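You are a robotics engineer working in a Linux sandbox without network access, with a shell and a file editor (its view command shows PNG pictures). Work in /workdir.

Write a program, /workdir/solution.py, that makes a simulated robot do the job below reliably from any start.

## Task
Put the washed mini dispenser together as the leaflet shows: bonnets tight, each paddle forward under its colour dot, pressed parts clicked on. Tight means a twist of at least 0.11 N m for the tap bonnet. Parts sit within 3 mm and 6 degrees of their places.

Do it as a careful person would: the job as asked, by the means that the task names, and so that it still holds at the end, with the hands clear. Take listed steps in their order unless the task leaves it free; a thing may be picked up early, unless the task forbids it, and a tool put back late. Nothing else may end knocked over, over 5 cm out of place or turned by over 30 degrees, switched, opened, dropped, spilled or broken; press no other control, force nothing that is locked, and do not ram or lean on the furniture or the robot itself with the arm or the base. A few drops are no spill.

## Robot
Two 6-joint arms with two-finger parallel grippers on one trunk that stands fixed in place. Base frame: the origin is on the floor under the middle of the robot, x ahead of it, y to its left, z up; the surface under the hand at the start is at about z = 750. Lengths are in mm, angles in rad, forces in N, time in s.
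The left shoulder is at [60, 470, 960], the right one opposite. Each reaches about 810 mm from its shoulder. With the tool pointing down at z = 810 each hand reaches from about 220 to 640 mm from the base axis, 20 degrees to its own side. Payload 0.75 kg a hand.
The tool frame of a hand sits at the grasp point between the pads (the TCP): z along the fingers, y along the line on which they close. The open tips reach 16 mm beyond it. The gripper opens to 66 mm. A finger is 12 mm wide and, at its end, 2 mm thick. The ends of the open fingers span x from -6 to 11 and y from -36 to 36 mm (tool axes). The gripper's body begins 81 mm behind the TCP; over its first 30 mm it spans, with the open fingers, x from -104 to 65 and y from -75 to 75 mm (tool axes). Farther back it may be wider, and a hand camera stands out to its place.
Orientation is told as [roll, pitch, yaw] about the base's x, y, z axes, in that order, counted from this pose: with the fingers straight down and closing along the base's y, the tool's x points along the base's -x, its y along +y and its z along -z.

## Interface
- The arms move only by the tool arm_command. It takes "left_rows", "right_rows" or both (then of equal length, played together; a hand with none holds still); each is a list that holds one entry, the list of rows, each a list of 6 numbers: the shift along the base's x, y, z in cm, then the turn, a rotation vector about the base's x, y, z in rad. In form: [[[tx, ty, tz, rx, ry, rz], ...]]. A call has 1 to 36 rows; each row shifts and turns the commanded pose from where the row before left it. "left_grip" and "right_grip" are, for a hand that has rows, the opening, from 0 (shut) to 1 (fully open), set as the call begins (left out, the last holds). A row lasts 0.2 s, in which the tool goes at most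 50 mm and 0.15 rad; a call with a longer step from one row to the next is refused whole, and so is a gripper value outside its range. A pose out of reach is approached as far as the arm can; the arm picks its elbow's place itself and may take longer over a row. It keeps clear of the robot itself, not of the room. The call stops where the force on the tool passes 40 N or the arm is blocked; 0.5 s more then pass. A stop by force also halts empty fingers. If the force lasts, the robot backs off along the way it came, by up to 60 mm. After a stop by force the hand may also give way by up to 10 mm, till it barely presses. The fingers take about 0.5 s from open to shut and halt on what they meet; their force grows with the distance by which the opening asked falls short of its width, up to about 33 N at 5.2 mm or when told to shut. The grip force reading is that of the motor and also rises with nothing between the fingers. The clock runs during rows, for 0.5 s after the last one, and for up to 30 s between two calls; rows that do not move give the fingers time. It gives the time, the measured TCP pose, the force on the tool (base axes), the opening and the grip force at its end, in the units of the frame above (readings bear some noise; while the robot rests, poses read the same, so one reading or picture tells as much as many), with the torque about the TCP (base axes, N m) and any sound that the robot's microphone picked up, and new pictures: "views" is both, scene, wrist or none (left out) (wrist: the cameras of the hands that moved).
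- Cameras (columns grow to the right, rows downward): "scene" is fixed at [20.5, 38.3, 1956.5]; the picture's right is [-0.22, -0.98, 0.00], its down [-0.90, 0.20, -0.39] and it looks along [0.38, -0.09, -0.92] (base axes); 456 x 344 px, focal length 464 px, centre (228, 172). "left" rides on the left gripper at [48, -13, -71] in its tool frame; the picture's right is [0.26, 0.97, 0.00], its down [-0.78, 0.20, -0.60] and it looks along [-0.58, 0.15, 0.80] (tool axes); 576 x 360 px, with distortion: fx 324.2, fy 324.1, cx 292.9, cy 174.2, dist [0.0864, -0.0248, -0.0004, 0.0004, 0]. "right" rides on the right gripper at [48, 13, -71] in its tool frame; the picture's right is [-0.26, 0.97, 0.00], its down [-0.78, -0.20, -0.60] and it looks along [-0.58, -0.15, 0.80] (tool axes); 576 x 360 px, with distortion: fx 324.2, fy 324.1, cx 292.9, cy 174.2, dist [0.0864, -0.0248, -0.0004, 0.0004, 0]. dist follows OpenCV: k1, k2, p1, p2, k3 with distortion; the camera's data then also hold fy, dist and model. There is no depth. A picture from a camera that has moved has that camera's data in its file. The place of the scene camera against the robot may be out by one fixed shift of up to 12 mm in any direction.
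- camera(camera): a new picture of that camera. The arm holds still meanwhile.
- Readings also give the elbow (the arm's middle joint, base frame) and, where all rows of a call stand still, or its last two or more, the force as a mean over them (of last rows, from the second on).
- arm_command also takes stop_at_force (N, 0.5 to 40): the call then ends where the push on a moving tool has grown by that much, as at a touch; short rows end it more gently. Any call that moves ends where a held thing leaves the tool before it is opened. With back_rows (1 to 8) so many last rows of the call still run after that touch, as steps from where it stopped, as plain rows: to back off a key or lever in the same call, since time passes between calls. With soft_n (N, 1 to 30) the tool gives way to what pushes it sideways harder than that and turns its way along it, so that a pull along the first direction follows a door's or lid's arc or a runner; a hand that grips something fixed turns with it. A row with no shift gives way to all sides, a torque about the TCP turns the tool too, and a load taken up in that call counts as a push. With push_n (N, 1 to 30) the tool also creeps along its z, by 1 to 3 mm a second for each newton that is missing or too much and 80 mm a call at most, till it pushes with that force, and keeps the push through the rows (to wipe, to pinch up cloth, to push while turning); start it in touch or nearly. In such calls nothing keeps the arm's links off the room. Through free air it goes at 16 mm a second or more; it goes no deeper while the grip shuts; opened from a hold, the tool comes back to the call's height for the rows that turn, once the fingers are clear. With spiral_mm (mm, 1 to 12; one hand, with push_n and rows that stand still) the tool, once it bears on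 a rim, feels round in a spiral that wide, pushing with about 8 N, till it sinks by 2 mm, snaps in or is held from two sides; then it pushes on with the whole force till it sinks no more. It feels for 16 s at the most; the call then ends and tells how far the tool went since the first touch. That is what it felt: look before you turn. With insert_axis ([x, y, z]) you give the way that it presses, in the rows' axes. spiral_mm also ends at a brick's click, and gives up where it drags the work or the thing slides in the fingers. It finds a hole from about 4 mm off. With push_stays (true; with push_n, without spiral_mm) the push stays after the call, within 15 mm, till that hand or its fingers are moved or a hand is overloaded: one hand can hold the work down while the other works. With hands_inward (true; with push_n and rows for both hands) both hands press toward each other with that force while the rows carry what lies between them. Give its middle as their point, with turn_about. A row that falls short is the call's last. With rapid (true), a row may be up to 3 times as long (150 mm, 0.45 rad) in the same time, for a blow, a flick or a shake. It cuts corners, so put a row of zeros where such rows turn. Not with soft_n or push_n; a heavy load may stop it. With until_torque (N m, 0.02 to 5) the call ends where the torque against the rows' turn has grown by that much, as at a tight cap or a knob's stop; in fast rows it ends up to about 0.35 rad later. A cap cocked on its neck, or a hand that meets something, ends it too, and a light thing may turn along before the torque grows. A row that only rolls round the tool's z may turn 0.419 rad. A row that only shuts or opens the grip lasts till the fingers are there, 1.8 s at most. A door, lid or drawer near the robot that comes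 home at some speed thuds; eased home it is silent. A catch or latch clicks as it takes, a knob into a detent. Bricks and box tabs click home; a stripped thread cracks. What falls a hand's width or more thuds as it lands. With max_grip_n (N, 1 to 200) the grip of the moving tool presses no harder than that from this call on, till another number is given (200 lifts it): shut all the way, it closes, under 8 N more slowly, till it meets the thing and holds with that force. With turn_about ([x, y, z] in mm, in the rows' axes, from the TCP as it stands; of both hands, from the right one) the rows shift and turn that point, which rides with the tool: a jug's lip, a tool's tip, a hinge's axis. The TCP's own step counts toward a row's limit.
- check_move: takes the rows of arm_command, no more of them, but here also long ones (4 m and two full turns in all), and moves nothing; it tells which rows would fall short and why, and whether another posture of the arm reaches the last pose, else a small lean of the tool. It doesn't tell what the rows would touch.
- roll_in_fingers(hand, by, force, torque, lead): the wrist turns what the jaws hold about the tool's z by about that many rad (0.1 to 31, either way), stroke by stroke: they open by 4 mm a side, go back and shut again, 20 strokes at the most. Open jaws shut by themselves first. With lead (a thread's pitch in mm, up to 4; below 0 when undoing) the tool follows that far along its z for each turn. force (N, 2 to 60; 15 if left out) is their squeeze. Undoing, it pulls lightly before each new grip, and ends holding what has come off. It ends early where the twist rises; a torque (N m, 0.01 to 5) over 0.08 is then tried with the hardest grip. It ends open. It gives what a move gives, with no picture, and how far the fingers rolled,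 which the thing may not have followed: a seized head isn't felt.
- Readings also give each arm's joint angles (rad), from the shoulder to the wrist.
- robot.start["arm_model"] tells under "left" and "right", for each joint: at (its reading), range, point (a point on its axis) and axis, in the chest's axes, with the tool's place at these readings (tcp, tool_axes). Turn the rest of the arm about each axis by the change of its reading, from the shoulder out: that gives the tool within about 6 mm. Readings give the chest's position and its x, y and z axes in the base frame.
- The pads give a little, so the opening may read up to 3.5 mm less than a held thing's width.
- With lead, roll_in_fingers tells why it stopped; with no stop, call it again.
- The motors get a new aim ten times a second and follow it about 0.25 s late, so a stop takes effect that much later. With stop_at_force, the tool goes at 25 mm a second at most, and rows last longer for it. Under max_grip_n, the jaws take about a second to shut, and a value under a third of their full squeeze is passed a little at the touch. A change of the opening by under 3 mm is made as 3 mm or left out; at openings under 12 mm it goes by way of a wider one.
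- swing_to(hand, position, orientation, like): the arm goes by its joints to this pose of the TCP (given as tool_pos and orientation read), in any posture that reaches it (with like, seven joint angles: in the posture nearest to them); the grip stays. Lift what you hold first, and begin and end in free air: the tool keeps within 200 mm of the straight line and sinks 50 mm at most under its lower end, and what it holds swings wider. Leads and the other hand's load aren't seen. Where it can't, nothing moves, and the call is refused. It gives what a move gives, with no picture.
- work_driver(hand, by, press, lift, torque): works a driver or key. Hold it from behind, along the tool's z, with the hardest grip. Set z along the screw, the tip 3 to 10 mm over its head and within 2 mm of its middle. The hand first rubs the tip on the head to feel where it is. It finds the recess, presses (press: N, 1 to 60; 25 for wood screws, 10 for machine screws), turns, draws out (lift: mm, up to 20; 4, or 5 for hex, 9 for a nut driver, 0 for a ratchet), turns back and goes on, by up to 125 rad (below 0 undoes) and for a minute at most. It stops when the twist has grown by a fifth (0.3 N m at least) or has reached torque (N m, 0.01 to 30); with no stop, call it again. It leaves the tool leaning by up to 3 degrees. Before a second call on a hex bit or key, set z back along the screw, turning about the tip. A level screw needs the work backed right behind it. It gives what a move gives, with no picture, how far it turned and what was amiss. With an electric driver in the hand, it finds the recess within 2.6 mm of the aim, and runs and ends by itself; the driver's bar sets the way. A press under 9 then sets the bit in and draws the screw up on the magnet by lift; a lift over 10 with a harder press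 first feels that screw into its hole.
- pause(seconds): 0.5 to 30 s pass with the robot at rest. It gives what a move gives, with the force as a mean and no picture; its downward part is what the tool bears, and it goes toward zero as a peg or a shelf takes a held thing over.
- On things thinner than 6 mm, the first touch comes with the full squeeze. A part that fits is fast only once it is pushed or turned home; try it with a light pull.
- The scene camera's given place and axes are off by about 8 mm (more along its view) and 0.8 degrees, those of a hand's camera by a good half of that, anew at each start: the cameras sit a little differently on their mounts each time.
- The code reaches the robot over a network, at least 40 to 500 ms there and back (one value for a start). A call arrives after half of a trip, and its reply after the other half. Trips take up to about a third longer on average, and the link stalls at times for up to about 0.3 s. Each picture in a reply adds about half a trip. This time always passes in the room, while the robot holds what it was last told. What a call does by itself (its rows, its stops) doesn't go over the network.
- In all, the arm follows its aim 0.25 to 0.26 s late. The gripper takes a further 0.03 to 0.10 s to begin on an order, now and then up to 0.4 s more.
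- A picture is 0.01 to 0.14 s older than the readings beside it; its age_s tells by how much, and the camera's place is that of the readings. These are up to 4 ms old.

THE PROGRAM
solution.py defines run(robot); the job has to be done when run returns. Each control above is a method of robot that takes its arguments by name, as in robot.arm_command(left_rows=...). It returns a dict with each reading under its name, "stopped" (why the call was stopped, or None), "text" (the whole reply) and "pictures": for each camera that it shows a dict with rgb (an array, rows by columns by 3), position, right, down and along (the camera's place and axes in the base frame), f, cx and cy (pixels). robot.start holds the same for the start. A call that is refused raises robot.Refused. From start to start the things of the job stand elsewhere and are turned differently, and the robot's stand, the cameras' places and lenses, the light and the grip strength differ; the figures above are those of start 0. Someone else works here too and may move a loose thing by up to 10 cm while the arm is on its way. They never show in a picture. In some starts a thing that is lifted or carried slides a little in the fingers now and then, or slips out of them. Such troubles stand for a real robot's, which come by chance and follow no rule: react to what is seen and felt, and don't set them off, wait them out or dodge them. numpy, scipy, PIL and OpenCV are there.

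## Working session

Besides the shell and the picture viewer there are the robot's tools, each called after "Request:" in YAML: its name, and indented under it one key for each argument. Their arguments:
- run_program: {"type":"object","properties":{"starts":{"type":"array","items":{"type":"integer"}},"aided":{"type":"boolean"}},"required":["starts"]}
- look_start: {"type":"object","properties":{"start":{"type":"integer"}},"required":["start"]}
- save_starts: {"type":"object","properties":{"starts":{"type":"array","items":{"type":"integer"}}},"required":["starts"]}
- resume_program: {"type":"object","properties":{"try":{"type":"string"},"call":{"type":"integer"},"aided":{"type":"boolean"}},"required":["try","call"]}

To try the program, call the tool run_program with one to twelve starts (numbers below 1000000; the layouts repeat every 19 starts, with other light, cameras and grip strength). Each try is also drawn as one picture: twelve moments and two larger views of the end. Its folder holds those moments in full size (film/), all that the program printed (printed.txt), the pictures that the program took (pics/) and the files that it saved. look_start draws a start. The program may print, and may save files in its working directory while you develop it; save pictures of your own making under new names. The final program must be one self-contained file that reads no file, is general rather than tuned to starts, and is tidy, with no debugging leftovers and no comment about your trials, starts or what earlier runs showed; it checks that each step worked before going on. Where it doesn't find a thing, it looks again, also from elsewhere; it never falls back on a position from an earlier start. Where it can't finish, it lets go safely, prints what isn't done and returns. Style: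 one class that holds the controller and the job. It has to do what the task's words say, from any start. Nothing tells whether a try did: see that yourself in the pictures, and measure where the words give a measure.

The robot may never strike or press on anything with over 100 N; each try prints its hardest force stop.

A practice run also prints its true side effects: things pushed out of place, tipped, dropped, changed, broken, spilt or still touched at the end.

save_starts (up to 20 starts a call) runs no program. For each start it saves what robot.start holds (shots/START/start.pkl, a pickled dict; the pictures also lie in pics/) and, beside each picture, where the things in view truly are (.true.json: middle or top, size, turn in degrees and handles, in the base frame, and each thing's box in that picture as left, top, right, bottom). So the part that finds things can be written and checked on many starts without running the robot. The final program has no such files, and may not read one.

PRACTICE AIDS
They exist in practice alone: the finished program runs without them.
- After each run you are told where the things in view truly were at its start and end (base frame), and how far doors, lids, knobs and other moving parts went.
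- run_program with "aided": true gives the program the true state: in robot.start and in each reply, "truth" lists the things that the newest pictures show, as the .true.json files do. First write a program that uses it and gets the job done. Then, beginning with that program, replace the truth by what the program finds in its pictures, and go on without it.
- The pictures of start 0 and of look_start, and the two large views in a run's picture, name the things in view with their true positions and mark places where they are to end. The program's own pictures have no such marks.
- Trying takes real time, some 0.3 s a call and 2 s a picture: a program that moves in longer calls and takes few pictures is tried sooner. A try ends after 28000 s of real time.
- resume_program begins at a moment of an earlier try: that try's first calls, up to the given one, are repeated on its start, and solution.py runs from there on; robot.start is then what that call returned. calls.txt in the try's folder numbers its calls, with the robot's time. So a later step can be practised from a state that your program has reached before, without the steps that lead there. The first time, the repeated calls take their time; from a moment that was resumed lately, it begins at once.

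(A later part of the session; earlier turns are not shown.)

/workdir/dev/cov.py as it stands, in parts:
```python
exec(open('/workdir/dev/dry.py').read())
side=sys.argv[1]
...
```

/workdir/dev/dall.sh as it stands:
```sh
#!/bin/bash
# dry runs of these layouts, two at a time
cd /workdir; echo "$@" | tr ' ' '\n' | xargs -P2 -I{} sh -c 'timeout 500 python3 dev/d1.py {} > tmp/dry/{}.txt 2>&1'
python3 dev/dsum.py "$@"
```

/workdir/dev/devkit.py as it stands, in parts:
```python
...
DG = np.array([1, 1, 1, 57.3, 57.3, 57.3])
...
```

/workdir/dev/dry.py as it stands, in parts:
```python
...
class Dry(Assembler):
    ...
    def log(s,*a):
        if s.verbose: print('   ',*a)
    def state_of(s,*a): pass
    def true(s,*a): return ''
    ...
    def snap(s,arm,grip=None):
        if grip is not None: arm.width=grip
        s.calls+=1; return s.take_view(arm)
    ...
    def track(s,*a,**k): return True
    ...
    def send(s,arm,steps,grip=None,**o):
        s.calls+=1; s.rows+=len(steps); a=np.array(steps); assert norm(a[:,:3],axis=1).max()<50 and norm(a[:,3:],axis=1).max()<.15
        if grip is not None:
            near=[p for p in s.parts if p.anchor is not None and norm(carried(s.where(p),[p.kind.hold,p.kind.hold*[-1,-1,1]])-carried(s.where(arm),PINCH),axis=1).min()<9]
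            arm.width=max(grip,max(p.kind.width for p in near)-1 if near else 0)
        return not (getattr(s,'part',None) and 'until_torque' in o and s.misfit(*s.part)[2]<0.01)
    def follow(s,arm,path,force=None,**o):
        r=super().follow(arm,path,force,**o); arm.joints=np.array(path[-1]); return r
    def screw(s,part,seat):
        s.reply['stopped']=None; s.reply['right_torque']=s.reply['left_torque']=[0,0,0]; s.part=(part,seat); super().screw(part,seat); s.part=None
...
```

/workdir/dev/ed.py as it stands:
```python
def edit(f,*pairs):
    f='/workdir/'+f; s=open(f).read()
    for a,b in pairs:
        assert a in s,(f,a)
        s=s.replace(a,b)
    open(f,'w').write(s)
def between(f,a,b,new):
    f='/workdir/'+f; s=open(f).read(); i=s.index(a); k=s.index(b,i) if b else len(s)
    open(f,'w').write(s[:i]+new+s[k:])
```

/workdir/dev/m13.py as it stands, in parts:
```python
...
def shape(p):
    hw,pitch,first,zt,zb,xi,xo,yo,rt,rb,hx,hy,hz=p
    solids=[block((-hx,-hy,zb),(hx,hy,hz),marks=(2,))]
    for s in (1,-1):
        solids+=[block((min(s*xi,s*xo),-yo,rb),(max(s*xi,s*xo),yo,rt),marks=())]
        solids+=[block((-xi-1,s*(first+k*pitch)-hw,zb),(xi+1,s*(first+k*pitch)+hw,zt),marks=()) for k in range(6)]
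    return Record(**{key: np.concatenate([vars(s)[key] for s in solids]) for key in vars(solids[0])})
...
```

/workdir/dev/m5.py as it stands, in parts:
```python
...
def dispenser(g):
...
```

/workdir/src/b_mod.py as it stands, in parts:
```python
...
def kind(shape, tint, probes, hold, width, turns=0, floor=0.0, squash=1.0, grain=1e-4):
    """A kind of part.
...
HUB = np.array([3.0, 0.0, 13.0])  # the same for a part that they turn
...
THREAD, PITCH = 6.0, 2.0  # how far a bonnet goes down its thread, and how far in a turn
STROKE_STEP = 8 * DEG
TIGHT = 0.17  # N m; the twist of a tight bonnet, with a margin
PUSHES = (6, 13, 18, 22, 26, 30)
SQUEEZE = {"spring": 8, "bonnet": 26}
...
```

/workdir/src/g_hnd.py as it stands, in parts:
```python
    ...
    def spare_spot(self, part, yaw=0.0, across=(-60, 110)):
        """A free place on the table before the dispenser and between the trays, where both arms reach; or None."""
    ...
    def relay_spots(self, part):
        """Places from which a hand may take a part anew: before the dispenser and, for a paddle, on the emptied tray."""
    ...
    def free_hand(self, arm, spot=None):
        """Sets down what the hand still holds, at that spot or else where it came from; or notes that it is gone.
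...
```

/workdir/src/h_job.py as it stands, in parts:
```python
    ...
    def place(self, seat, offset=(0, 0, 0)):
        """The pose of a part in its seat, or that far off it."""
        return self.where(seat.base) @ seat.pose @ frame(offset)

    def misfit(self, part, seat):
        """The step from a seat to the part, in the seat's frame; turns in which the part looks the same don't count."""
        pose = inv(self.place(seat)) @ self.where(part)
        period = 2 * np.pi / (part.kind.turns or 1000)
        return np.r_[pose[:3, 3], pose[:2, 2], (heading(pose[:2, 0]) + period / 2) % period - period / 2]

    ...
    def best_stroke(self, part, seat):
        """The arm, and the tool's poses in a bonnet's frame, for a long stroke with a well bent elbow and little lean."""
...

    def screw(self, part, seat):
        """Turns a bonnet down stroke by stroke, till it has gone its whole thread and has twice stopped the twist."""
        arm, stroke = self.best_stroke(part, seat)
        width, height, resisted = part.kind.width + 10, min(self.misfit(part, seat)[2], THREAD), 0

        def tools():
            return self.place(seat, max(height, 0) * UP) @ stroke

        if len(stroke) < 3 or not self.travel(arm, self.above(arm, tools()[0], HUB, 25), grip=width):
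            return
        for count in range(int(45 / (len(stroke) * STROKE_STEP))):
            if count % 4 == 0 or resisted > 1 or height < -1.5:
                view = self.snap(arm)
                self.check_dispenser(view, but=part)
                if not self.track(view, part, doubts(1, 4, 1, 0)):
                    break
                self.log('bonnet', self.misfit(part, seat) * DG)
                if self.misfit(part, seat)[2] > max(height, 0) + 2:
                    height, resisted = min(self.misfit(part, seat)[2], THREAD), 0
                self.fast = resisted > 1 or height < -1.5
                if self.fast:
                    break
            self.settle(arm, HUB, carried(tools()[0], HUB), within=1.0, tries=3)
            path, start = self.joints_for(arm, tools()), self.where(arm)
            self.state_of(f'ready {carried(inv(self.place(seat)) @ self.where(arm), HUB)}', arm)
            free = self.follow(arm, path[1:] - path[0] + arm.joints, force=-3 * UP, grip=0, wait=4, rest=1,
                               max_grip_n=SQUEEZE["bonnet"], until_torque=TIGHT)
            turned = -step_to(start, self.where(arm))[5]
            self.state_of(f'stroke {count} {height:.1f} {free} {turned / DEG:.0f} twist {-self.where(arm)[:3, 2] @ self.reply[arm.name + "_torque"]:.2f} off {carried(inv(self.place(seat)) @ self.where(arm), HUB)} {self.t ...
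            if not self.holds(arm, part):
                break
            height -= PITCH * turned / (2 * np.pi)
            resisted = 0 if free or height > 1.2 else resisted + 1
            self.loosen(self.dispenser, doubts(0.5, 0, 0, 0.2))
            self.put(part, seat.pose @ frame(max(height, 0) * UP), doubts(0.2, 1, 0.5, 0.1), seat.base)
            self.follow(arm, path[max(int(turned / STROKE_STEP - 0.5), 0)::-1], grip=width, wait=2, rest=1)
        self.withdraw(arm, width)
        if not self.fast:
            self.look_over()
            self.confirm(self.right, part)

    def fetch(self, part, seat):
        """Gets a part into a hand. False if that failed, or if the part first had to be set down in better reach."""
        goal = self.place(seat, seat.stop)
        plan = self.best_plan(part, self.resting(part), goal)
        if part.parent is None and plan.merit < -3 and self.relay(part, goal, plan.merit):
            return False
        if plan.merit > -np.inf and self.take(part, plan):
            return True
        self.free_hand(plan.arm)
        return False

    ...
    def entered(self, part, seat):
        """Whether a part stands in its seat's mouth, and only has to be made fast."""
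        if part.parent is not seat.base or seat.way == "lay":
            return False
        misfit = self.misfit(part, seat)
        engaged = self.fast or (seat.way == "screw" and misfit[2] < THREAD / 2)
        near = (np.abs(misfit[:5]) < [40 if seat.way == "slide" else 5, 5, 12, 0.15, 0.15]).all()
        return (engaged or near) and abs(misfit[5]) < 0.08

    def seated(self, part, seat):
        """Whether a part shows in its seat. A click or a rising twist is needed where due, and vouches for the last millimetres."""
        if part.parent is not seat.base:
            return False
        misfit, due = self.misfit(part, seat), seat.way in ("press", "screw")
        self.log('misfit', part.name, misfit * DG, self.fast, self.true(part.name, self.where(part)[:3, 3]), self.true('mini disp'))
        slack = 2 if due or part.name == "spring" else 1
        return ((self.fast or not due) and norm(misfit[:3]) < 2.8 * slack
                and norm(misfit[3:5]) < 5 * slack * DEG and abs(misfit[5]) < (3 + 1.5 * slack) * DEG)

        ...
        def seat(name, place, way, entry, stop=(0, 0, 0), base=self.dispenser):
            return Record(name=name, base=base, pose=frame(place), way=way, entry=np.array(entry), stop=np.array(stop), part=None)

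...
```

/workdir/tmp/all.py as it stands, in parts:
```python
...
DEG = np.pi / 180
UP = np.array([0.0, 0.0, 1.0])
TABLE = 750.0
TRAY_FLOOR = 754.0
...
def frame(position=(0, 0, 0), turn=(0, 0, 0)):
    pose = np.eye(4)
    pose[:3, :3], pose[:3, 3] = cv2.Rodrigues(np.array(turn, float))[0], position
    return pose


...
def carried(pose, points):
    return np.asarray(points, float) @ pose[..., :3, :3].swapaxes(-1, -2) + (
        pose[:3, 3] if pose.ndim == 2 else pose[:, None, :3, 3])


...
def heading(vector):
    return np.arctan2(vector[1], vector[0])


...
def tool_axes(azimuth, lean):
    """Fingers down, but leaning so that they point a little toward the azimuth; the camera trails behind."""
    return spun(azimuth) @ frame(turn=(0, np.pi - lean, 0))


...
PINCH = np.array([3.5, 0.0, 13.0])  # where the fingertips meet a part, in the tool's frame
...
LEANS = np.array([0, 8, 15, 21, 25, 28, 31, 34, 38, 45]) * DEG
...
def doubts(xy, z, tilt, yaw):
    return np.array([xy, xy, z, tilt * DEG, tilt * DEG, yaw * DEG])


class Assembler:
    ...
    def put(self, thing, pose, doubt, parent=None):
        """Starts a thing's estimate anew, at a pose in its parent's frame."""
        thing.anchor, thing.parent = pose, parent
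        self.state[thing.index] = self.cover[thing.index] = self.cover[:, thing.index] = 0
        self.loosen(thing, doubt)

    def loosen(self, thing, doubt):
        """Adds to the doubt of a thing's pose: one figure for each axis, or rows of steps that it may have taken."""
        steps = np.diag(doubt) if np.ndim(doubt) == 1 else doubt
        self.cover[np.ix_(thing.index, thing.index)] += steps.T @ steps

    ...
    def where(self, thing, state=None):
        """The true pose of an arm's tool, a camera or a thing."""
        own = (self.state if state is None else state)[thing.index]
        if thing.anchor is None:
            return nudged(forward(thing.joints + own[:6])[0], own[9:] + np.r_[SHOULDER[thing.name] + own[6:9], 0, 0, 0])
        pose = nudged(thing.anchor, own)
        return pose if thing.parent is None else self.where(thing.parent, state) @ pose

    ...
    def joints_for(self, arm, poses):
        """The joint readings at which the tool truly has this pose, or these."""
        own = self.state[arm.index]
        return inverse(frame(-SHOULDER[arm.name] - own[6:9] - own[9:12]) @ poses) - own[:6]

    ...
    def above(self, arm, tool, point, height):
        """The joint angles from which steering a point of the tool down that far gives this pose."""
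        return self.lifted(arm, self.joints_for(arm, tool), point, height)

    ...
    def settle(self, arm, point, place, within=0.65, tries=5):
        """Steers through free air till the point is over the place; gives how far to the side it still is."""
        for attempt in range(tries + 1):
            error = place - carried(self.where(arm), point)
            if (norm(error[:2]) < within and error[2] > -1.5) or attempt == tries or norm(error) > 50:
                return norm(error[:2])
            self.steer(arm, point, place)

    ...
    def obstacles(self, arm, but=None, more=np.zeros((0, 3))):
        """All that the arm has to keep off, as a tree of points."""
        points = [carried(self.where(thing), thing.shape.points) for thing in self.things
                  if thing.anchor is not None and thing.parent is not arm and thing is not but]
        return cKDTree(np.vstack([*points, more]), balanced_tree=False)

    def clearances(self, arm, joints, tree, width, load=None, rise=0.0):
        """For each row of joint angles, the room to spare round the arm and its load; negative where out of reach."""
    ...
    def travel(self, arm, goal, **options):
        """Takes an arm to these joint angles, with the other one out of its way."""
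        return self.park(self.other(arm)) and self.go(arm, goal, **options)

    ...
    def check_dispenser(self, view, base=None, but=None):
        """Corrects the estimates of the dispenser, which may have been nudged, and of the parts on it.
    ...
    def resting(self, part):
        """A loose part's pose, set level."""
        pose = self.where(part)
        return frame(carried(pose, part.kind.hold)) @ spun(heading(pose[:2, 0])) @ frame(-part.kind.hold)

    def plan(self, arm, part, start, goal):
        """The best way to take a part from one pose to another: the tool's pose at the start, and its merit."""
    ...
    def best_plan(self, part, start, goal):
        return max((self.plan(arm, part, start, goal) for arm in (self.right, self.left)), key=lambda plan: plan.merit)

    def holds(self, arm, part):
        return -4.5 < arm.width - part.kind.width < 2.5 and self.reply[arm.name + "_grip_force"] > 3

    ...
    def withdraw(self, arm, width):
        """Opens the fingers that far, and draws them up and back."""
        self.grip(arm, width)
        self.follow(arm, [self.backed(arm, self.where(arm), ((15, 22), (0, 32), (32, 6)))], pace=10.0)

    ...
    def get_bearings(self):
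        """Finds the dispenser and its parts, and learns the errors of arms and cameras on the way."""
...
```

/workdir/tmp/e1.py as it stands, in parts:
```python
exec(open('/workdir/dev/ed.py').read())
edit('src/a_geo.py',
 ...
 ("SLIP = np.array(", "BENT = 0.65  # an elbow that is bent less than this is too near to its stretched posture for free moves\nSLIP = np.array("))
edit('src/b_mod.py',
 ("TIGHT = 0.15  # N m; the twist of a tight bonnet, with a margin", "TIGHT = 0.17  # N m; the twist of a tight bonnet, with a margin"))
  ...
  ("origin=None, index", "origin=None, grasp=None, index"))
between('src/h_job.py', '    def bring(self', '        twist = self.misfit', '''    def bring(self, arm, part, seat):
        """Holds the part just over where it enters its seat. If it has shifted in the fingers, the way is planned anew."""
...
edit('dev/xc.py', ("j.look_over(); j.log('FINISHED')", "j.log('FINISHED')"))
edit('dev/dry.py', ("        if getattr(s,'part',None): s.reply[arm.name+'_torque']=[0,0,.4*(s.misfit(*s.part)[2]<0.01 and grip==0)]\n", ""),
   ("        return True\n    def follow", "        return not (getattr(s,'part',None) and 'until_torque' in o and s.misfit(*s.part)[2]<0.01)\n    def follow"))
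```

```bash
cd /workdir; cat > tmp/e2.py <<'EOF'
exec(open('/workdir/dev/ed.py').read())
edit('src/b_mod.py', ("TIGHT = 0.17  # N m", "TIGHT = 0.14  # N m"))
between('src/h_job.py', '    def screw(self', '        self.withdraw(arm, width)\n        if not self.fast:', '''    def screw(self, part, seat):
        """Turns a bonnet down stroke by stroke, till it has gone its whole thread and has twice resisted the twist.

        The free strokes tell the wrist's own friction. The last strokes are short, as fingers that slip drag the dispenser.
        """
        def seen_height():
            height = self.misfit(part, seat)[2]
            return THREAD if height > THREAD - 0.5 else height - 1

        def tools():
            steps = np.clip((2 * np.pi * height / PITCH - 0.1) // STROKE_STEP, 3, len(stroke))
            return self.place(seat, max(height, 0) * UP) @ stroke[:int(steps) + 1]

        arm, stroke = self.best_stroke(part, seat)
        width, height, resisted, free = part.kind.width + 10, seen_height(), 0, [0.03]
        if len(stroke) < 4 or not self.travel(arm, self.above(arm, tools()[0], HUB, 25), grip=width):
            return
        for count in range(50):
            if count % 4 == 0 or resisted or height < -1.5:
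                view = self.snap(arm)
                self.check_dispenser(view, but=part)
                if not self.track(view, part, doubts(1, 4, 1, 0)):
                    break
                self.log('bonnet', self.misfit(part, seat) * DG)
                if seen_height() > max(height, 0) + 1:
                    height, resisted = seen_height(), 0
                self.fast = resisted > 1 or height < -1.5
                if self.fast:
                    break
                self.settle(arm, HUB, carried(tools()[0], HUB), within=1.5 if count else 1.0, tries=2)
            path = self.joints_for(arm, tools())
            turned = self.follow(arm, path, force=-3 * UP, grip=0, wait=4, rest=1, max_grip_n=SQUEEZE["bonnet"])
            twist = -self.where(arm)[:3, 2] @ self.reply[arm.name + "_torque"] - np.median(free)
            self.state_of(f'stroke {count} {height:.1f} twist {twist + np.median(free):.2f} off {carried(inv(self.place(seat)) @ self.where(arm), HUB)} {self.true("bonnet", self.place(seat)[:3, 3])} {self.true("mini disp")}', arm)
            if not (turned and self.holds(arm, part)):
                break
            cocked = twist > 2 * TIGHT and height > THREAD / 2
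            resisted += twist > TIGHT and height < 0.5
            if twist <= TIGHT and not resisted:
                free.append(twist + np.median(free))
            height -= (not cocked) * PITCH * (len(path) - 1) * STROKE_STEP / (2 * np.pi)
            self.loosen(self.dispenser, doubts(0.5, 0, 0, 0.2))
            self.put(part, seat.pose @ frame(max(height, 0) * UP), doubts(0.2, 1, 0.5, 0.1), seat.base)
            self.follow(arm, path[-2::-1], grip=0 if cocked else width, wait=2, rest=1)
''')
edit('dev/dry.py', ("        return not (getattr(s,'part',None) and 'until_torque' in o and s.misfit(*s.part)[2]<0.01)\n", "        if getattr(s,'part',None): s.reply[arm.name+'_torque']=[0,0,.4*(s.misfit(*s.part)[2]<0.01 and grip==0)]\n        return True\n"))
EOF
python tmp/e2.py && dev/mk.sh x10; grep -n "spin merit\|plan\|relay\|spot" tmp/dry/16.txt | sed -n '1,400p' | awk '/grille/' | cut -c1-170;  grep -n "STEP 12" -A75 tmp/dry/6.txt | cut -c1-170 | grep -v route
```

```text
125:    plan right grille None
126:    plan left grille None
127:    spot grille (-185, 10, 0) 11
128:    spot grille (-170, 60, 0) 7
129:    spot grille (-170, 70, 0) 5
130:    spot grille (-170, 10, 0) 10
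131:    spot grille (-170, 20, 0) 10
132:    spot grille (-220, 70, 0) 7
133:    spot grille (-175, 10, 0) 11
134:    spot grille (-175, 20, 0) 11
135:    spot grille (-210, 70, 0) 7
136:    plan right grille None
137:    plan left grille None
138:    plan right grille None
139:    plan left grille None
140:    plan right grille None
141:    plan left grille None
142:    plan right grille None
143:    plan left grille None
144:    plan right grille None
145:    plan left grille None
146:    plan right grille None
147:    plan left grille None
148:    plan right grille None
149:    plan left grille None
150:    plan right grille None
151:    plan left grille lean 28 here -1.8 there 2.4 q [-1.21  0.89  1.1   0.54  1.03 -1.47]
152:    plan right grille lean 8 here 1.5 there 1.6 q [ 1.16  0.94  1.02  0.11  1.27 -2.28]
153:    plan left grille None
159:    spot grille (-160, 20, 0) 10
162:    plan right grille None
163:    plan left grille lean 28 here -1.8 there 2.4 q [-1.21  0.89  1.1   0.54  1.03 -1.47]
329:    STEP 12 red paddle
330-    plan right red paddle None
331-    plan left red paddle None
332-    spot red paddle (-195, 10, 0) 30
333-    spot red paddle (-195, 20, 0) 30
334-    spot red paddle (-195, 70, 0) 30
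335-    spot red paddle (-195, 10, 0) 30
336-    spot red paddle (-195, 20, 0) 30
337-    spot red paddle (-195, 70, 0) 30
338-    spot red paddle (-195, 10, 0) 30
339-    spot red paddle (-195, 20, 0) 30
340-    spot red paddle (-195, 70, 0) 30
341-    plan right red paddle lean 31 here 2.2 there 0.8 q [ 0.94  0.75  0.81 -0.36  1.16  0.75]
342-    plan left red paddle lean 31 here -0.1 there 0.8 q [-0.94  0.76  0.81  0.36  1.16 -0.75]
343-    plan right red paddle lean 31 here 2.2 there 0.8 q [ 0.94  0.75  0.81 -0.36  1.16  0.75]
344-    plan left red paddle lean 31 here -0.4 there 0.8 q [-0.94  0.76  0.81  0.36  1.16 -0.75]
345-    plan right red paddle lean 31 here 0.5 there 0.8 q [ 0.94  0.75  0.81 -0.36  1.16  0.75]
346-    plan left red paddle lean 25 here 0.3 there -5.8 q [-0.91  0.87  0.56  0.27  1.36 -0.66]
347-    plan right red paddle lean 31 here 2.0 there 0.8 q [ 0.94  0.75  0.81 -0.36  1.16  0.75]
348-    plan left red paddle lean 31 here 1.3 there 0.8 q [-0.94  0.76  0.81  0.36  1.16 -0.75]
349-    plan right red paddle lean 31 here 2.3 there 0.8 q [ 0.94  0.75  0.81 -0.36  1.16  0.75]
350-    plan left red paddle lean 31 here 0.9 there 0.8 q [-0.94  0.76  0.81  0.36  1.16 -0.75]
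351-    plan right red paddle lean 31 here 2.4 there 0.8 q [ 0.94  0.75  0.81 -0.36  1.16  0.75]
352-    plan left red paddle lean 31 here -0.7 there 0.8 q [-0.94  0.76  0.81  0.36  1.16 -0.75]
353-    plan right red paddle lean 28 here -0.3 there -1.8 q [ 0.92  0.8   0.71 -0.31  1.25  0.7 ]
354-    plan left red paddle lean 31 here 1.9 there 0.8 q [-0.94  0.76  0.81  0.36  1.16 -0.75]
355-    plan right red paddle lean 31 here -1.0 there 0.8 q [ 0.94  0.75  0.81 -0.36  1.16  0.75]
356-    plan left red paddle lean 31 here 2.4 there 0.8 q [-0.94  0.76  0.81  0.36  1.16 -0.75]
357-    plan right red paddle lean 31 here 0.7 there 0.8 q [ 0.94  0.75  0.81 -0.36  1.16  0.75]
358-    plan left red paddle lean 31 here 2.2 there 0.8 q [-0.94  0.76  0.81  0.36  1.16 -0.75]
359-    plan right red paddle lean 31 here 1.7 there 0.8 q [ 0.94  0.75  0.81 -0.36  1.16  0.75]
360-    plan left red paddle None
361-    plan right red paddle None
362-    plan left red paddle None
363-    plan right red paddle lean 8 here 3.0 there -1.6 q [ 0.96  0.96  0.96 -0.15  1.2   1.45]
364-    plan left red paddle None
365-    relay right -inf -4.334771692552387 [-195.   20.    0.] -10.0
366-    take right red paddle 0.6 lean 8 here 3.0 there -1.6 q [ 0.96  0.96  0.96 -0.15  1.2   1.45]
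368-    at grasp [-0. -0.  0. -0.  0. -0.]
369-    width 16.8 9
370-    spot red paddle (-195, 20, 0) 30
371-    spin merit -1.5962188369610133
373-    plan right red paddle lean 31 here 2.3 there 0.8 q [ 0.94  0.75  0.81 -0.36  1.16  0.75]
374-    plan left red paddle lean 31 here 0.9 there 0.8 q [-0.94  0.76  0.81  0.36  1.16 -0.75]
375-    spot red paddle (-195, 10, 0) 30
376-    spot red paddle (-195, 20, 0) 30
377-    spot red paddle (-195, 70, 0) 30
378-    spot red paddle (-195, 10, 0) 30
379-    spot red paddle (-195, 20, 0) 30
380-    spot red paddle (-195, 70, 0) 30
381-    spot red paddle (-195, 10, 0) 30
382-    spot red paddle (-195, 20, 0) 30
383-    spot red paddle (-195, 70, 0) 30
384-    plan right red paddle lean 31 here 2.2 there 0.8 q [ 0.94  0.75  0.81 -0.36  1.16  0.75]
385-    plan left red paddle lean 31 here -0.1 there 0.8 q [-0.94  0.76  0.81  0.36  1.16 -0.75]
386-    plan right red paddle lean 31 here 2.2 there 0.8 q [ 0.94  0.75  0.81 -0.36  1.16  0.75]
387-    plan left red paddle lean 31 here -0.4 there 0.8 q [-0.94  0.76  0.81  0.36  1.16 -0.75]
388-    plan right red paddle lean 31 here 0.5 there 0.8 q [ 0.94  0.75  0.81 -0.36  1.16  0.75]
389-    plan left red paddle lean 25 here 0.3 there -5.8 q [-0.91  0.87  0.56  0.27  1.36 -0.66]
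390-    plan right red paddle lean 31 here 2.0 there 0.8 q [ 0.94  0.75  0.81 -0.36  1.16  0.75]
391-    plan left red paddle lean 31 here 1.3 there 0.8 q [-0.94  0.76  0.81  0.36  1.16 -0.75]
392-    plan right red paddle lean 31 here 2.3 there 0.8 q [ 0.94  0.75  0.81 -0.36  1.16  0.75]
393-    plan left red paddle lean 31 here 0.9 there 0.8 q [-0.94  0.76  0.81  0.36  1.16 -0.75]
394-    plan right red paddle lean 31 here 2.4 there 0.8 q [ 0.94  0.75  0.81 -0.36  1.16  0.75]
395-    plan left red paddle lean 31 here -0.7 there 0.8 q [-0.94  0.76  0.81  0.36  1.16 -0.75]
396-    plan right red paddle lean 28 here -0.3 there -1.8 q [ 0.92  0.8   0.71 -0.31  1.25  0.7 ]
397-    plan left red paddle lean 31 here 1.9 there 0.8 q [-0.94  0.76  0.81  0.36  1.16 -0.75]
398-    plan right red paddle lean 31 here -1.0 there 0.8 q [ 0.94  0.75  0.81 -0.36  1.16  0.75]
399-    plan left red paddle lean 31 here 2.4 there 0.8 q [-0.94  0.76  0.81  0.36  1.16 -0.75]
400-    plan right red paddle lean 31 here 0.7 there 0.8 q [ 0.94  0.75  0.81 -0.36  1.16  0.75]
401-    plan left red paddle lean 31 here 2.2 there 0.8 q [-0.94  0.76  0.81  0.36  1.16 -0.75]
402-    plan right red paddle lean 31 here 1.7 there 0.8 q [ 0.94  0.75  0.81 -0.36  1.16  0.75]
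403-    plan left red paddle None
404-    take right red paddle -4.3 lean 31 here 2.3 there 0.8 q [ 0.94  0.75  0.81 -0.36  1.16  0.75]
```

```bash
cd /workdir; cat > tmp/e3.py <<'EOF'
exec(open('/workdir/dev/ed.py').read())
between('src/g_hnd.py', '    def relay_spots(self', '    def free_hand(', '''    def relay_spots(self, part):
        """Places from which a hand may take a part anew: before the dispenser, or where the tray has been emptied."""
        if not part.kind.turns:
            return [self.spare_spot(part)]
        spots = [self.spare_spot(part, yaw * DEG, (y, y + 40)) for yaw, y in product((-25, -10, 15), (-30, 20, 70))]
        emptied = self.where(self.surroundings) @ frame((-70, -205, TRAY_FLOOR - TABLE), -40 * DEG * UP)
        emptied = emptied if part.kind.turns == 1 else self.parts[4].origin
        if emptied is not None and self.obstacles(self.right, but=part).query(carried(emptied, part.shape.points))[0].min() > 15:
            spots.append(emptied)
        return spots

''')
EOF
python tmp/e3.py && dev/mk.sh x10; dev/dall.sh 16 5; grep -h "relay\|take" tmp/dry/16.txt tmp/dry/5.txt | grep -A1 -B1 grille | cut -c1-150
```

```text
16 B-31 |0: l6/0°/1.16 r5/25°/1.06 |1: l6/0°/1.15 r4/25°/1.01 |2: l1/38°/0.89 |3: l5/0°/1.09 r4/31°/1.09 |4: r6/0°/1.40 |5: r3/8°/1.02 l-2/28°/1.10 |6: r5/15°/1.08 |7: r8/0°/1.22 |8: r5/15°/1.10 |9: r7/0°/1.24 |10: r5/15°/1.11 Sr10 |11: r7/0°/1.25 Sr11 |12: r5/0°/1.92 r1/15°/0.94 |13: r5/0°/1.21 total 525 5010 67.773796
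5 B-91 |0: l6/15°/1.21 r7/8°/1.01 |1: r6/25°/1.39 |2: l4/8°/1.03 r6/15°/1.10 |3: l5/8°/1.03 r5/25°/1.15 |4: r6/0°/1.88 |5: r6/0°/1.88 r-2/28°/2.06 |6: r7/0°/1.31 |7: r8/0°/1.61 |8: r5/15°/1.62 |9: r6/0°/1.62 |10: r5/0°/1.33 Sr11 |11: r6/0°/1.63 Sr11 |12: r5/0°/1.30 |13: r5/0°/1.60 total 500 4604 51.721929
    relay right -inf -1.8149019923667795 [-210.   70.    0.] 14.999999999999998
    take right grille 2.7 lean 8 here 1.5 there 1.6 q [ 1.16  0.94  1.02  0.11  1.27 -2.28]
    take left grille -1.9 lean 28 here -1.8 there 2.4 q [-1.21  0.89  1.1   0.54  1.03 -1.47]
    take right plunger 5.3 lean 15 here 2.3 there 3.8 q [ 1.01  0.58  1.08  0.01  1.22 -0.04]
--
    relay right -inf -1.7854937627504845 [-175.   10.    0.] -10.0
    take right grille 5.9 lean 0 here 3.4 there 2.6 q [ 0.92  0.5   1.88  0.    0.76 -2.04]
    take right grille -1.8 lean 28 here 0.7 there -1.1 q [ 0.95  0.4   2.06 -0.84  0.49  1.57]
    take right plunger 6.8 lean 0 here 2.9 there 4.0 q [ 0.85  0.43  1.31 -0.    1.41 -0.04]
```

```bash
cd /workdir; cat > tmp/g1.py <<'EOF'
exec(open('/workdir/dev/dry.py').read())
for n in (16,5):
    j=Dry(n); j.get_bearings(); print(n, j.where(j.dispenser)[:3,3], heading(j.where(j.dispenser)[:2,0])/DEG)
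    pan,gr=j.parts[4],j.parts[5]
    print('pan',j.where(pan)[:3,3],heading(j.where(pan)[:2,0])/DEG,'grille',j.where(gr)[:3,3])
    for p in j.parts: print(p.name,j.where(p)[:3,3].round())
    pan.origin=j.resting(pan); j.put(pan,j.steps[4].pose,np.ones(6),j.dispenser)
    j.verbose=True
    goal=j.place(j.steps[5])
    print(j.obstacles(j.right, but=gr).query(carried(pan.origin, gr.shape.points))[0].min())
    j.best_plan(gr,pan.origin,goal); j.best_plan(gr,j.resting(gr),pan.origin)
    arm=j.right; tree=j.obstacles(arm,but=gr)
    for lean in LEANS:
        grasp = frame(gr.kind.hold) @ tool_axes(0, lean) @ frame(-PINCH)
        for nm,pose in (('goal',goal),('pan',pan.origin),('own',j.resting(gr))):
            q=j.joints_for(arm,pose@grasp); print(round(lean/DEG),nm,q.round(2),j.clearances(arm,q[None],tree,20).round(1),end=' | ')
        print()
EOF
python tmp/g1.py
```

```text
16 [451. -40. 750.] 0.0
pan [ 518. -329.  754.] -1.0 grille [ 433. -327.  762.]
baffle [504. 218. 753.]
collar [365. 201. 754.]
spike [334. 332. 754.]
filter [394. 315. 754.]
pan [ 518. -329.  754.]
grille [ 433. -327.  762.]
plunger [ 293. -223.  754.]
plunger [ 355. -223.  754.]
spring [ 293. -273.  754.]
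spring [ 355. -273.  754.]
bonnet [ 299. -318.  754.]
bonnet [ 361. -319.  754.]
red paddle [ 348. -376.  754.]
blue paddle [ 347. -436.  754.]
25.626504336739593
    plan right grille None
    plan left grille None
    plan right grille lean 0 here 3.7 there 3.8 q [ 0.31  0.65  1.57 -0.    0.92  0.32]
    plan left grille None
0 goal [ 0.98  0.76  1.27 -0.    1.11  0.98] [-3.9] | 0 pan [ 0.31  0.65  1.57 -0.    0.92  0.32] [9.8] | 0 own [ 0.38  0.44  1.94 -0.    0.76  0.39] [17.8] | 
8 goal [ 1.02  0.71  1.37 -0.14  0.99  1.1 ] [-3.2] | 8 pan [ 0.33  0.58  1.71 -0.07  0.72  0.39] [9.1] | 8 own [ 0.41  0.38  2.05 -0.1   0.58  0.51] [17.1] | 
15 goal [ 1.07  0.68  1.44 -0.29  0.91  1.24] [-2.8] | 15 pan [ 0.35  0.54  1.82 -0.18  0.55  0.51] [8.5] | 15 own [ 0.44  0.35  2.15 -0.28  0.43  0.7 ] [16.5] | 
21 goal [ 1.11  0.67  1.5  -0.44  0.85  1.38] [-2.6] | 21 pan [ 0.37  0.51  1.91 -0.35  0.4   0.68] [8.1] | 21 own [ 0.47  0.33  2.22 -0.57  0.31  1.01] [16.1] | 
25 goal [ 1.13  0.66  1.54 -0.55  0.83  1.48] [-1.7] | 25 pan [ 0.38  0.5   1.96 -0.55  0.32  0.89] [7.8] | 25 own [ 0.49  0.32  2.27 -0.91  0.26  1.36] [-99.] | 
28 goal [ 1.15  0.66  1.56 -0.63  0.82  1.57] [5.4] | 28 pan [ 0.39  0.49  2.   -0.77  0.27  1.12] [-99.] | 28 own [ 0.51  0.32  2.3  -1.22  0.25  1.68] [-99.] | 
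31 goal [ 1.17  0.66  1.58 -0.71  0.81  1.65] [5.8] | 31 pan [ 0.4   0.49  2.04 -1.08  0.24  1.44] [-99.] | 31 own [ 0.52  0.32  2.34 -1.54  0.27  2.01] [-99.] | 
34 goal [ 1.19  0.66  1.6  -0.8   0.81  1.74] [5.6] | 34 pan [ 0.41  0.49  2.07 -1.44  0.24  1.8 ] [-99.] | 34 own [ 0.54  0.33  2.37 -1.8   0.31  2.29] [15.3] | 
38 goal [ 1.22  0.67  1.62 -0.91  0.82  1.85] [5.] | 38 pan [ 0.43  0.49  2.12 -1.86  0.28  2.23] [-99.] | 38 own [ 0.56  0.34  2.4  -2.04  0.39  2.55] [15.1] | 
45 goal [ 1.26  0.69  1.65 -1.09  0.86  2.03] [4.2] | 45 pan [ 0.45  0.51  2.18 -2.26  0.43  2.65] [6.8] | 45 own [ 0.61  0.38  2.46 -2.26  0.56  2.81] [9.9] | 
5 [ 468. -156.  750.] 6.0
pan [ 513. -435.  754.] 0.0 grille [ 427. -435.  762.]
baffle [490. 100. 753.]
collar [350. 110. 754.]
spike [345. 245. 754.]
filter [455. 235. 754.]
pan [ 513. -435.  754.]
grille [ 427. -435.  762.]
plunger [ 293. -323.  754.]
plunger [ 355. -323.  754.]
spring [ 293. -373.  754.]
spring [ 355. -373.  754.]
bonnet [ 293. -429.  754.]
bonnet [ 355. -429.  754.]
red paddle [ 344. -487.  754.]
blue paddle [ 344. -547.  754.]
46.42789580206744
    plan right grille None
    plan left grille None
    plan right grille lean 0 here 3.4 there 3.9 q [ 0.08  0.59  1.69 -0.    0.86  0.08]
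    plan left grille None
0 goal [ 0.78  0.51  1.74 -0.    0.89  0.67] [-3.9] | 0 pan [ 0.08  0.59  1.69 -0.    0.86  0.08] [9.8] | 0 own [ 0.1   0.37  2.07 -0.    0.7   0.1 ] [17.8] | 
8 goal [ 0.82  0.46  1.84 -0.14  0.74  0.81] [-3.2] | 8 pan [ 0.08  0.52  1.83 -0.02  0.65  0.1 ] [9.1] | 8 own [ 0.11  0.31  2.19 -0.03  0.5   0.13] [17.1] | 
15 goal [ 0.86  0.43  1.93 -0.31  0.62  1.  ] [-2.8] | 15 pan [ 0.09  0.47  1.94 -0.05  0.46  0.13] [8.5] | 15 own [ 0.12  0.27  2.29 -0.09  0.32  0.2 ] [16.5] | 
21 goal [ 0.9   0.41  1.99 -0.52  0.54  1.22] [-2.6] | 21 pan [ 0.1   0.45  2.04 -0.12  0.3   0.2 ] [-99.] | 21 own [ 0.12  0.25  2.37 -0.27  0.17  0.39] [-99.] | 
25 goal [ 0.93  0.4   2.04 -0.7   0.5   1.41] [-1.7] | 25 pan [ 0.1   0.43  2.09 -0.23  0.19  0.31] [-99.] | 25 own [ 0.13  0.24  2.42 -0.88  0.07  1.  ] [-99.] | 
28 goal [ 0.95  0.4   2.06 -0.84  0.49  1.57] [5.4] | 28 pan [ 0.1   0.43  2.13 -0.46  0.11  0.55] [-99.] | 28 own [ 0.14  0.24  2.46 -2.16  0.08  2.28] [-99.] | 
31 goal [ 0.97  0.4   2.09 -1.    0.49  1.73] [5.8] | 31 pan [ 0.1   0.42  2.17 -1.43  0.05  1.51] [-99.] | 31 own [ 0.14  0.25  2.49 -2.64  0.15  2.77] [-99.] | 
34 goal [ 0.99  0.4   2.12 -1.15  0.5   1.89] [5.6] | 34 pan [ 0.11  0.43  2.21 -2.5   0.1   2.6 ] [-99.] | 34 own [ 0.15  0.25  2.53 -2.79  0.24  2.92] [-99.] | 
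38 goal [ 1.02  0.41  2.15 -1.33  0.53  2.09] [5.] | 38 pan [ 0.11  0.43  2.25 -2.81  0.21  2.91] [-99.] | 38 own [ 0.15  0.27  2.57 -2.88  0.37  3.02] [-99.] | 
45 goal [ 1.07  0.44  2.19 -1.59  0.62  2.39] [4.2] | 45 pan [ 0.12  0.46  2.32 -2.94  0.43  3.04] [-99.] | 45 own [ 0.17  0.33  2.63 -2.93  0.61  3.09] [-99.] | 
```

```bash
cd /workdir; cat > tmp/g1.py <<'EOF'
exec(open('/workdir/dev/dry.py').read())
for n in map(int,sys.argv[1:]):
    j=Dry(n); j.get_bearings(); print(n, j.where(j.dispenser)[:3,3], heading(j.where(j.dispenser)[:2,0])/DEG)
    pan,gr=j.parts[4],j.parts[5]
    for k in range(5): j.put(j.parts[k],j.steps[k].pose,np.ones(6),j.steps[k].base)
    goal=j.place(j.steps[5])
    for yaw in (-55,-40,-25,-10,15,30,45):
        print(yaw,end=': ')
        for y in (-70,-30,20,70):
            s=j.spare_spot(gr,yaw*DEG,(y,y+40))
            if s is None: print('      none          ',end='|'); continue
            print((s[:2,3]-j.where(j.surroundings)[:2,3]).round().astype(int),*['%.0f'%j.plan(a,gr,s,goal).merit for a in (j.right,j.left)],'%.0f'%j.plan(j.right,gr,j.resting(gr),s).merit,end=' | ')
        print()
EOF
python tmp/g1.py 16 5 15 & python tmp/g1.py 9 11 13 > tmp/g1.txt; wait; cat tmp/g1.txt
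```

```text
16 [451. -40. 750.] 0.0
-55: [-205  -30] -3 -inf 5 | [-205   10] 2 -inf 5 | [-205   20] 2 -inf 5 | [-185   80] -inf -inf 7 | 
-40: [-195  -30] -inf -inf 6 | [-195   10] -inf -inf 6 | [-195   20] -inf -inf 6 | [-180   70] -inf -inf 7 | 
-25: [-185  -30] -inf -inf 7 | [-185   10] -inf -inf 7 | [-170   60] -inf -inf 7 |       none          |
-10: [-170  -30] -inf -inf -2 | [-170   10] -inf -inf 6 | [-170   20] -inf -inf 6 | [-220   70] -inf -inf 1 | 
15: [-170  -40] -inf -inf -inf | [-175   10] -inf -inf 6 | [-175   20] -inf -inf 5 | [-210   70] -inf -2 3 | 
30: [-185  -30] -inf -inf 7 | [-185   10] -inf -inf 6 | [-185   20] -inf -inf 6 | [-190   70] -inf -inf 7 | 
45: [-195  -30] -inf -inf -inf | [-195   10] -inf -inf -inf | [-195   20] -inf -3 -inf | [-195   70] -inf -3 -inf | 
5 [ 468. -156.  750.] 6.0
-55: [-200  -50] -5 -inf 5 | [-205    0] -2 -inf 6 | [-200   60] -inf -inf 7 | [-175   80] -inf -inf 7 | 
-40: [-195  -30] -inf -inf 5 | [-200   10] -inf -inf 6 | [-185   60] -inf -inf 6 | [-175   70] -inf -inf 6 | 
-25: [-185  -30] -inf -inf 5 | [-190   10] -inf -inf 6 | [-175   60] -inf -inf 6 |       none          |
-10: [-175  -30] -3 -inf 1 | [-175   10] -2 -inf 6 | [-170   60] -1 -inf -inf | [-220   70] -inf -inf 3 | 
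15: [-170  -30] -inf -inf 6 | [-170   10] -inf -inf 2 | [-175   60] -4 -inf 4 | [-210   70] -5 -inf 7 | 
30: [-180  -30] -inf -inf 1 | [-185   10] -inf -inf -inf | [-190   60] -inf -inf 7 | [-190   70] -inf -inf 7 | 
45: [-190  -30] -inf -inf 6 | [-195   10] -inf -inf 7 | [-200   60] -inf -inf 7 | [-200   80] -inf -inf 7 | 
15 [ 463. -161.  750.] 5.0
-55: [-200  -50] -6 -inf 5 | [-205   10] -2 -inf 6 | [-205   60] -inf -inf 7 | [-175   80] -inf -inf 7 | 
-40: [-195  -30] -inf -inf 5 | [-200   10] -inf -inf 6 | [-185   60] -inf -inf 7 | [-175   70] -inf -inf 7 | 
-25: [-185  -30] -inf -inf 5 | [-190   10] -inf -inf 6 | [-175   60] -inf -inf 6 |       none          |
-10: [-170  -30] -3 -inf -inf | [-175   10] -2 -inf 6 | [-170   60] -1 -inf -inf | [-220   70] -inf -inf 3 | 
15: [-165  -30] -inf -inf 5 | [-170   10] -inf -inf 4 | [-175   60] -7 -inf 2 | [-210   70] -inf -inf 3 | 
30: [-180  -30] -inf -inf 1 | [-185   10] -inf -inf -3 | [-190   60] -inf -inf 7 | [-190   70] -inf -inf 7 | 
45: [-190  -30] -inf -inf 6 | [-195   10] -inf -inf 7 | [-195   40] -inf -inf 7 | [-200   90] -inf -inf 7 | 
9 [464. -97. 750.] -1.0
-55: [-205  -30] -4 -inf 7 | [-205   10] 1 -inf 7 | [-200   60] -inf -inf 7 | [-185   80] -inf -inf 7 | 
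-40: [-195  -30] -inf -inf 7 | [-195   10] -inf -inf 7 | [-185   60] -inf -inf 7 | [-180   70] -inf -inf 7 | 
-25: [-185  -30] -inf -inf 7 | [-180   10] -inf -inf 7 | [-170   60] -2 -inf 7 |       none          |
-10: [-170  -30] 1 -inf -inf | [-170   10] 2 -inf 6 | [-165   60] 2 -inf -0 | [-220   70] -inf -inf 3 | 
15: [-170  -40] -inf -inf -inf | [-175   10] -3 -inf 6 | [-175   60] -1 -inf -inf | [-210   70] -4 -inf 4 | 
30: [-185  -30] -inf -inf 7 | [-185   10] -inf -inf 3 | [-185   60] -inf -inf 7 | [-190   70] -inf -inf 7 | 
45: [-195  -30] -inf -inf 7 | [-195   10] -inf -inf 8 | [-195   60] -inf -8 8 | [-195   80] -inf -5 8 | 
11 [451. -90. 750.] 0.0
-55: [-205  -30] -inf -inf 5 | [-205   10] 1 -inf 5 | [-205   60] -inf -inf 5 | [-185   80] -inf -inf 7 | 
-40: [-195  -30] -inf -inf 6 | [-195   10] -inf -inf 6 | [-185   60] -inf -inf 7 | [-180   70] -inf -inf 7 | 
-25: [-185  -30] -inf -inf 7 | [-185   10] -inf -inf 7 | [-170   60] -inf -inf 7 |       none          |
-10: [-170  -30] -inf -inf -inf | [-170   10] -inf -inf 6 | [-165   60] 2 -5 -1 | [-220   70] -inf -inf -inf | 
15: [-170  -40] -inf -inf -2 | [-175   10] -inf -inf 6 | [-175   60] -inf -inf -2 | [-210   70] -2 -9 3 | 
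30: [-185  -30] -inf -inf 7 | [-185   10] -inf -inf 6 | [-185   60] -inf -inf 7 | [-190   70] -inf -inf 7 | 
45: [-195  -30] -inf -inf -inf | [-195   10] -inf -inf -inf | [-195   60] -inf -inf -inf | [-195   70] -inf -7 -inf | 
13 [ 510. -156.  750.] -3.0
-55: [-205  -30] 1 -inf 6 | [-200   10] 1 -inf 7 | [-200   60] 1 -inf 7 | [-195   70] 1 -inf 7 | 
-40: [-195  -30] 1 -inf 6 | [-195   10] 1 -inf 7 | [-195   60] 1 -inf 7 | [-195   70] 1 -inf 7 | 
-25: [-195  -30] 1 -inf 6 | [-195   10] 1 -inf 7 | [-195   50] 1 -inf 7 | [-220   70] -inf -inf 7 | 
-10: [-195  -30] -1 -inf 6 | [-195   10] -0 -inf 6 | [-195   40] 1 -inf 7 | [-220   70] 1 -inf 7 | 
15: [-195  -30] -inf -inf 6 | [-195   10] -inf -inf 7 | [-195   40] -inf -inf 6 | [-210   70] -2 -inf 7 | 
30: [-195  -30] -inf -inf 7 | [-195   10] -inf -inf 7 | [-195   60] -inf -inf 8 | [-195   70] -inf -inf 8 | 
45: [-200  -30] -inf -inf 7 | [-195   10] -inf -inf 8 | [-195   60] -inf -inf 8 | [-195   90] -inf -inf 8 | 
```

```bash
cd /workdir; cat > tmp/e3.py <<'EOF'
exec(open('/workdir/dev/ed.py').read())
between('src/g_hnd.py', '    def relay_spots(self', '    def free_hand(', '''    def relay_spots(self, part):
        """Places from which a hand may take a part anew: before the dispenser and, for a paddle, on the emptied tray."""
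        if not part.kind.turns:
            return [self.spare_spot(part)]
        spots = [self.spare_spot(part, yaw * DEG, (y, y + 40)) for yaw, y in product((-55, -25, -10, 15), (-30, 20, 70))]
        on_tray = self.where(self.surroundings) @ frame((-70, -205, TRAY_FLOOR - TABLE), -40 * DEG * UP)
        room = self.obstacles(self.right, but=part).query(carried(on_tray, part.shape.points))[0].min()
        return spots + [on_tray] * bool(part.kind.turns == 1 and room > 15)

''')
EOF
python tmp/e3.py && dev/mk.sh x10; dev/dall.sh 16 6
```

```text
16 B-31 |0: l6/0°/1.16 r5/25°/1.06 |1: l6/0°/1.15 r4/25°/1.01 |2: l1/38°/0.89 |3: l5/0°/1.09 r4/31°/1.09 |4: r6/0°/1.40 |5: r5/0°/1.55 r2/28°/1.56 |6: r5/15°/1.08 |7: r8/0°/1.22 |8: r5/15°/1.10 |9: r7/0°/1.24 |10: r5/15°/1.11 Sr10 |11: r7/0°/1.25 Sr11 |12: r-1/8°/0.87 l4/8°/0.89 |13: r5/0°/1.21 total 523 5007 77.053253
6 B81 |0: l4/25°/1.55 r3/25°/0.78 |1: l6/0°/1.25 r2/28°/0.84 |2: l6/0°/1.10 r4/38°/1.11 |3: l5/8°/1.17 r3/38°/1.00 |4: r-2/15°/1.25 r2/0°/0.90 |5: r5/8°/0.89 r3/28°/1.21 |6: r4/34°/1.10 |7: r6/15°/1.05 |8: r4/34°/1.11 |9: r6/15°/1.07 |10: r4/34°/1.12 Sr9 |11: r6/15°/1.08 Sr12 |12: r1/8°/0.96 r-4/31°/0.81 |13: r2/8°/0.75 total 580 5693 75.353700
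```

```bash
cd /workdir; cat > tmp/e4.py <<'EOF'
exec(open('/workdir/dev/ed.py').read())
edit('src/h_job.py', ("plan.merit < -3 and self.relay", "plan.merit < 0.5 and self.relay"),
  ("abs(misfit[5]) < 0.08", "abs(misfit[5]) < ASKEW"), ("abs(misfit[5]) < (3 + 1.5 * slack) * DEG)", "abs(misfit[5]) < ASKEW)"))
edit('src/b_mod.py', ("PUSHES = (", "ASKEW = 4.5 * DEG  # how far a fitted part may be turned from its seat\nPUSHES = ("))
EOF
python tmp/e4.py && dev/mk.sh x10; dev/dall.sh 11 9; rm -rf src_r036; cp -r src src_r036
```

```text
11 B-65 |0: l7/0°/1.15 r6/15°/1.02 |1: l7/0°/1.16 r5/21°/1.14 |2: l5/0°/1.11 r4/31°/1.34 |3: l6/0°/1.11 r4/31°/1.27 |4: r6/0°/1.63 |5: r-1/8°/1.35 r2/28°/1.78 |6: r6/0°/0.96 |7: r8/0°/1.44 |8: r6/0°/0.98 |9: r5/0°/1.45 |10: r5/15°/1.37 Sr11 |11: r6/0°/1.46 Sr11 |12: r4/0°/0.94 |13: r5/0°/1.43 total 522 4918 76.721768
9 B-60 |0: l7/0°/1.13 r5/21°/1.16 |1: l7/0°/1.14 r5/21°/1.11 |2: l6/0°/1.09 r5/21°/1.06 |3: l7/0°/1.09 r5/25°/1.08 |4: r6/0°/1.61 |5: r-0/8°/1.34 r2/28°/1.77 |6: r6/0°/0.93 |7: r8/0°/1.42 |8: r5/15°/1.34 |9: r7/0°/1.43 |10: r5/15°/1.34 Sr11 |11: r6/0°/1.44 Sr11 |12: r4/0°/0.91 |13: r6/0°/1.40 total 517 4871 69.380217
```

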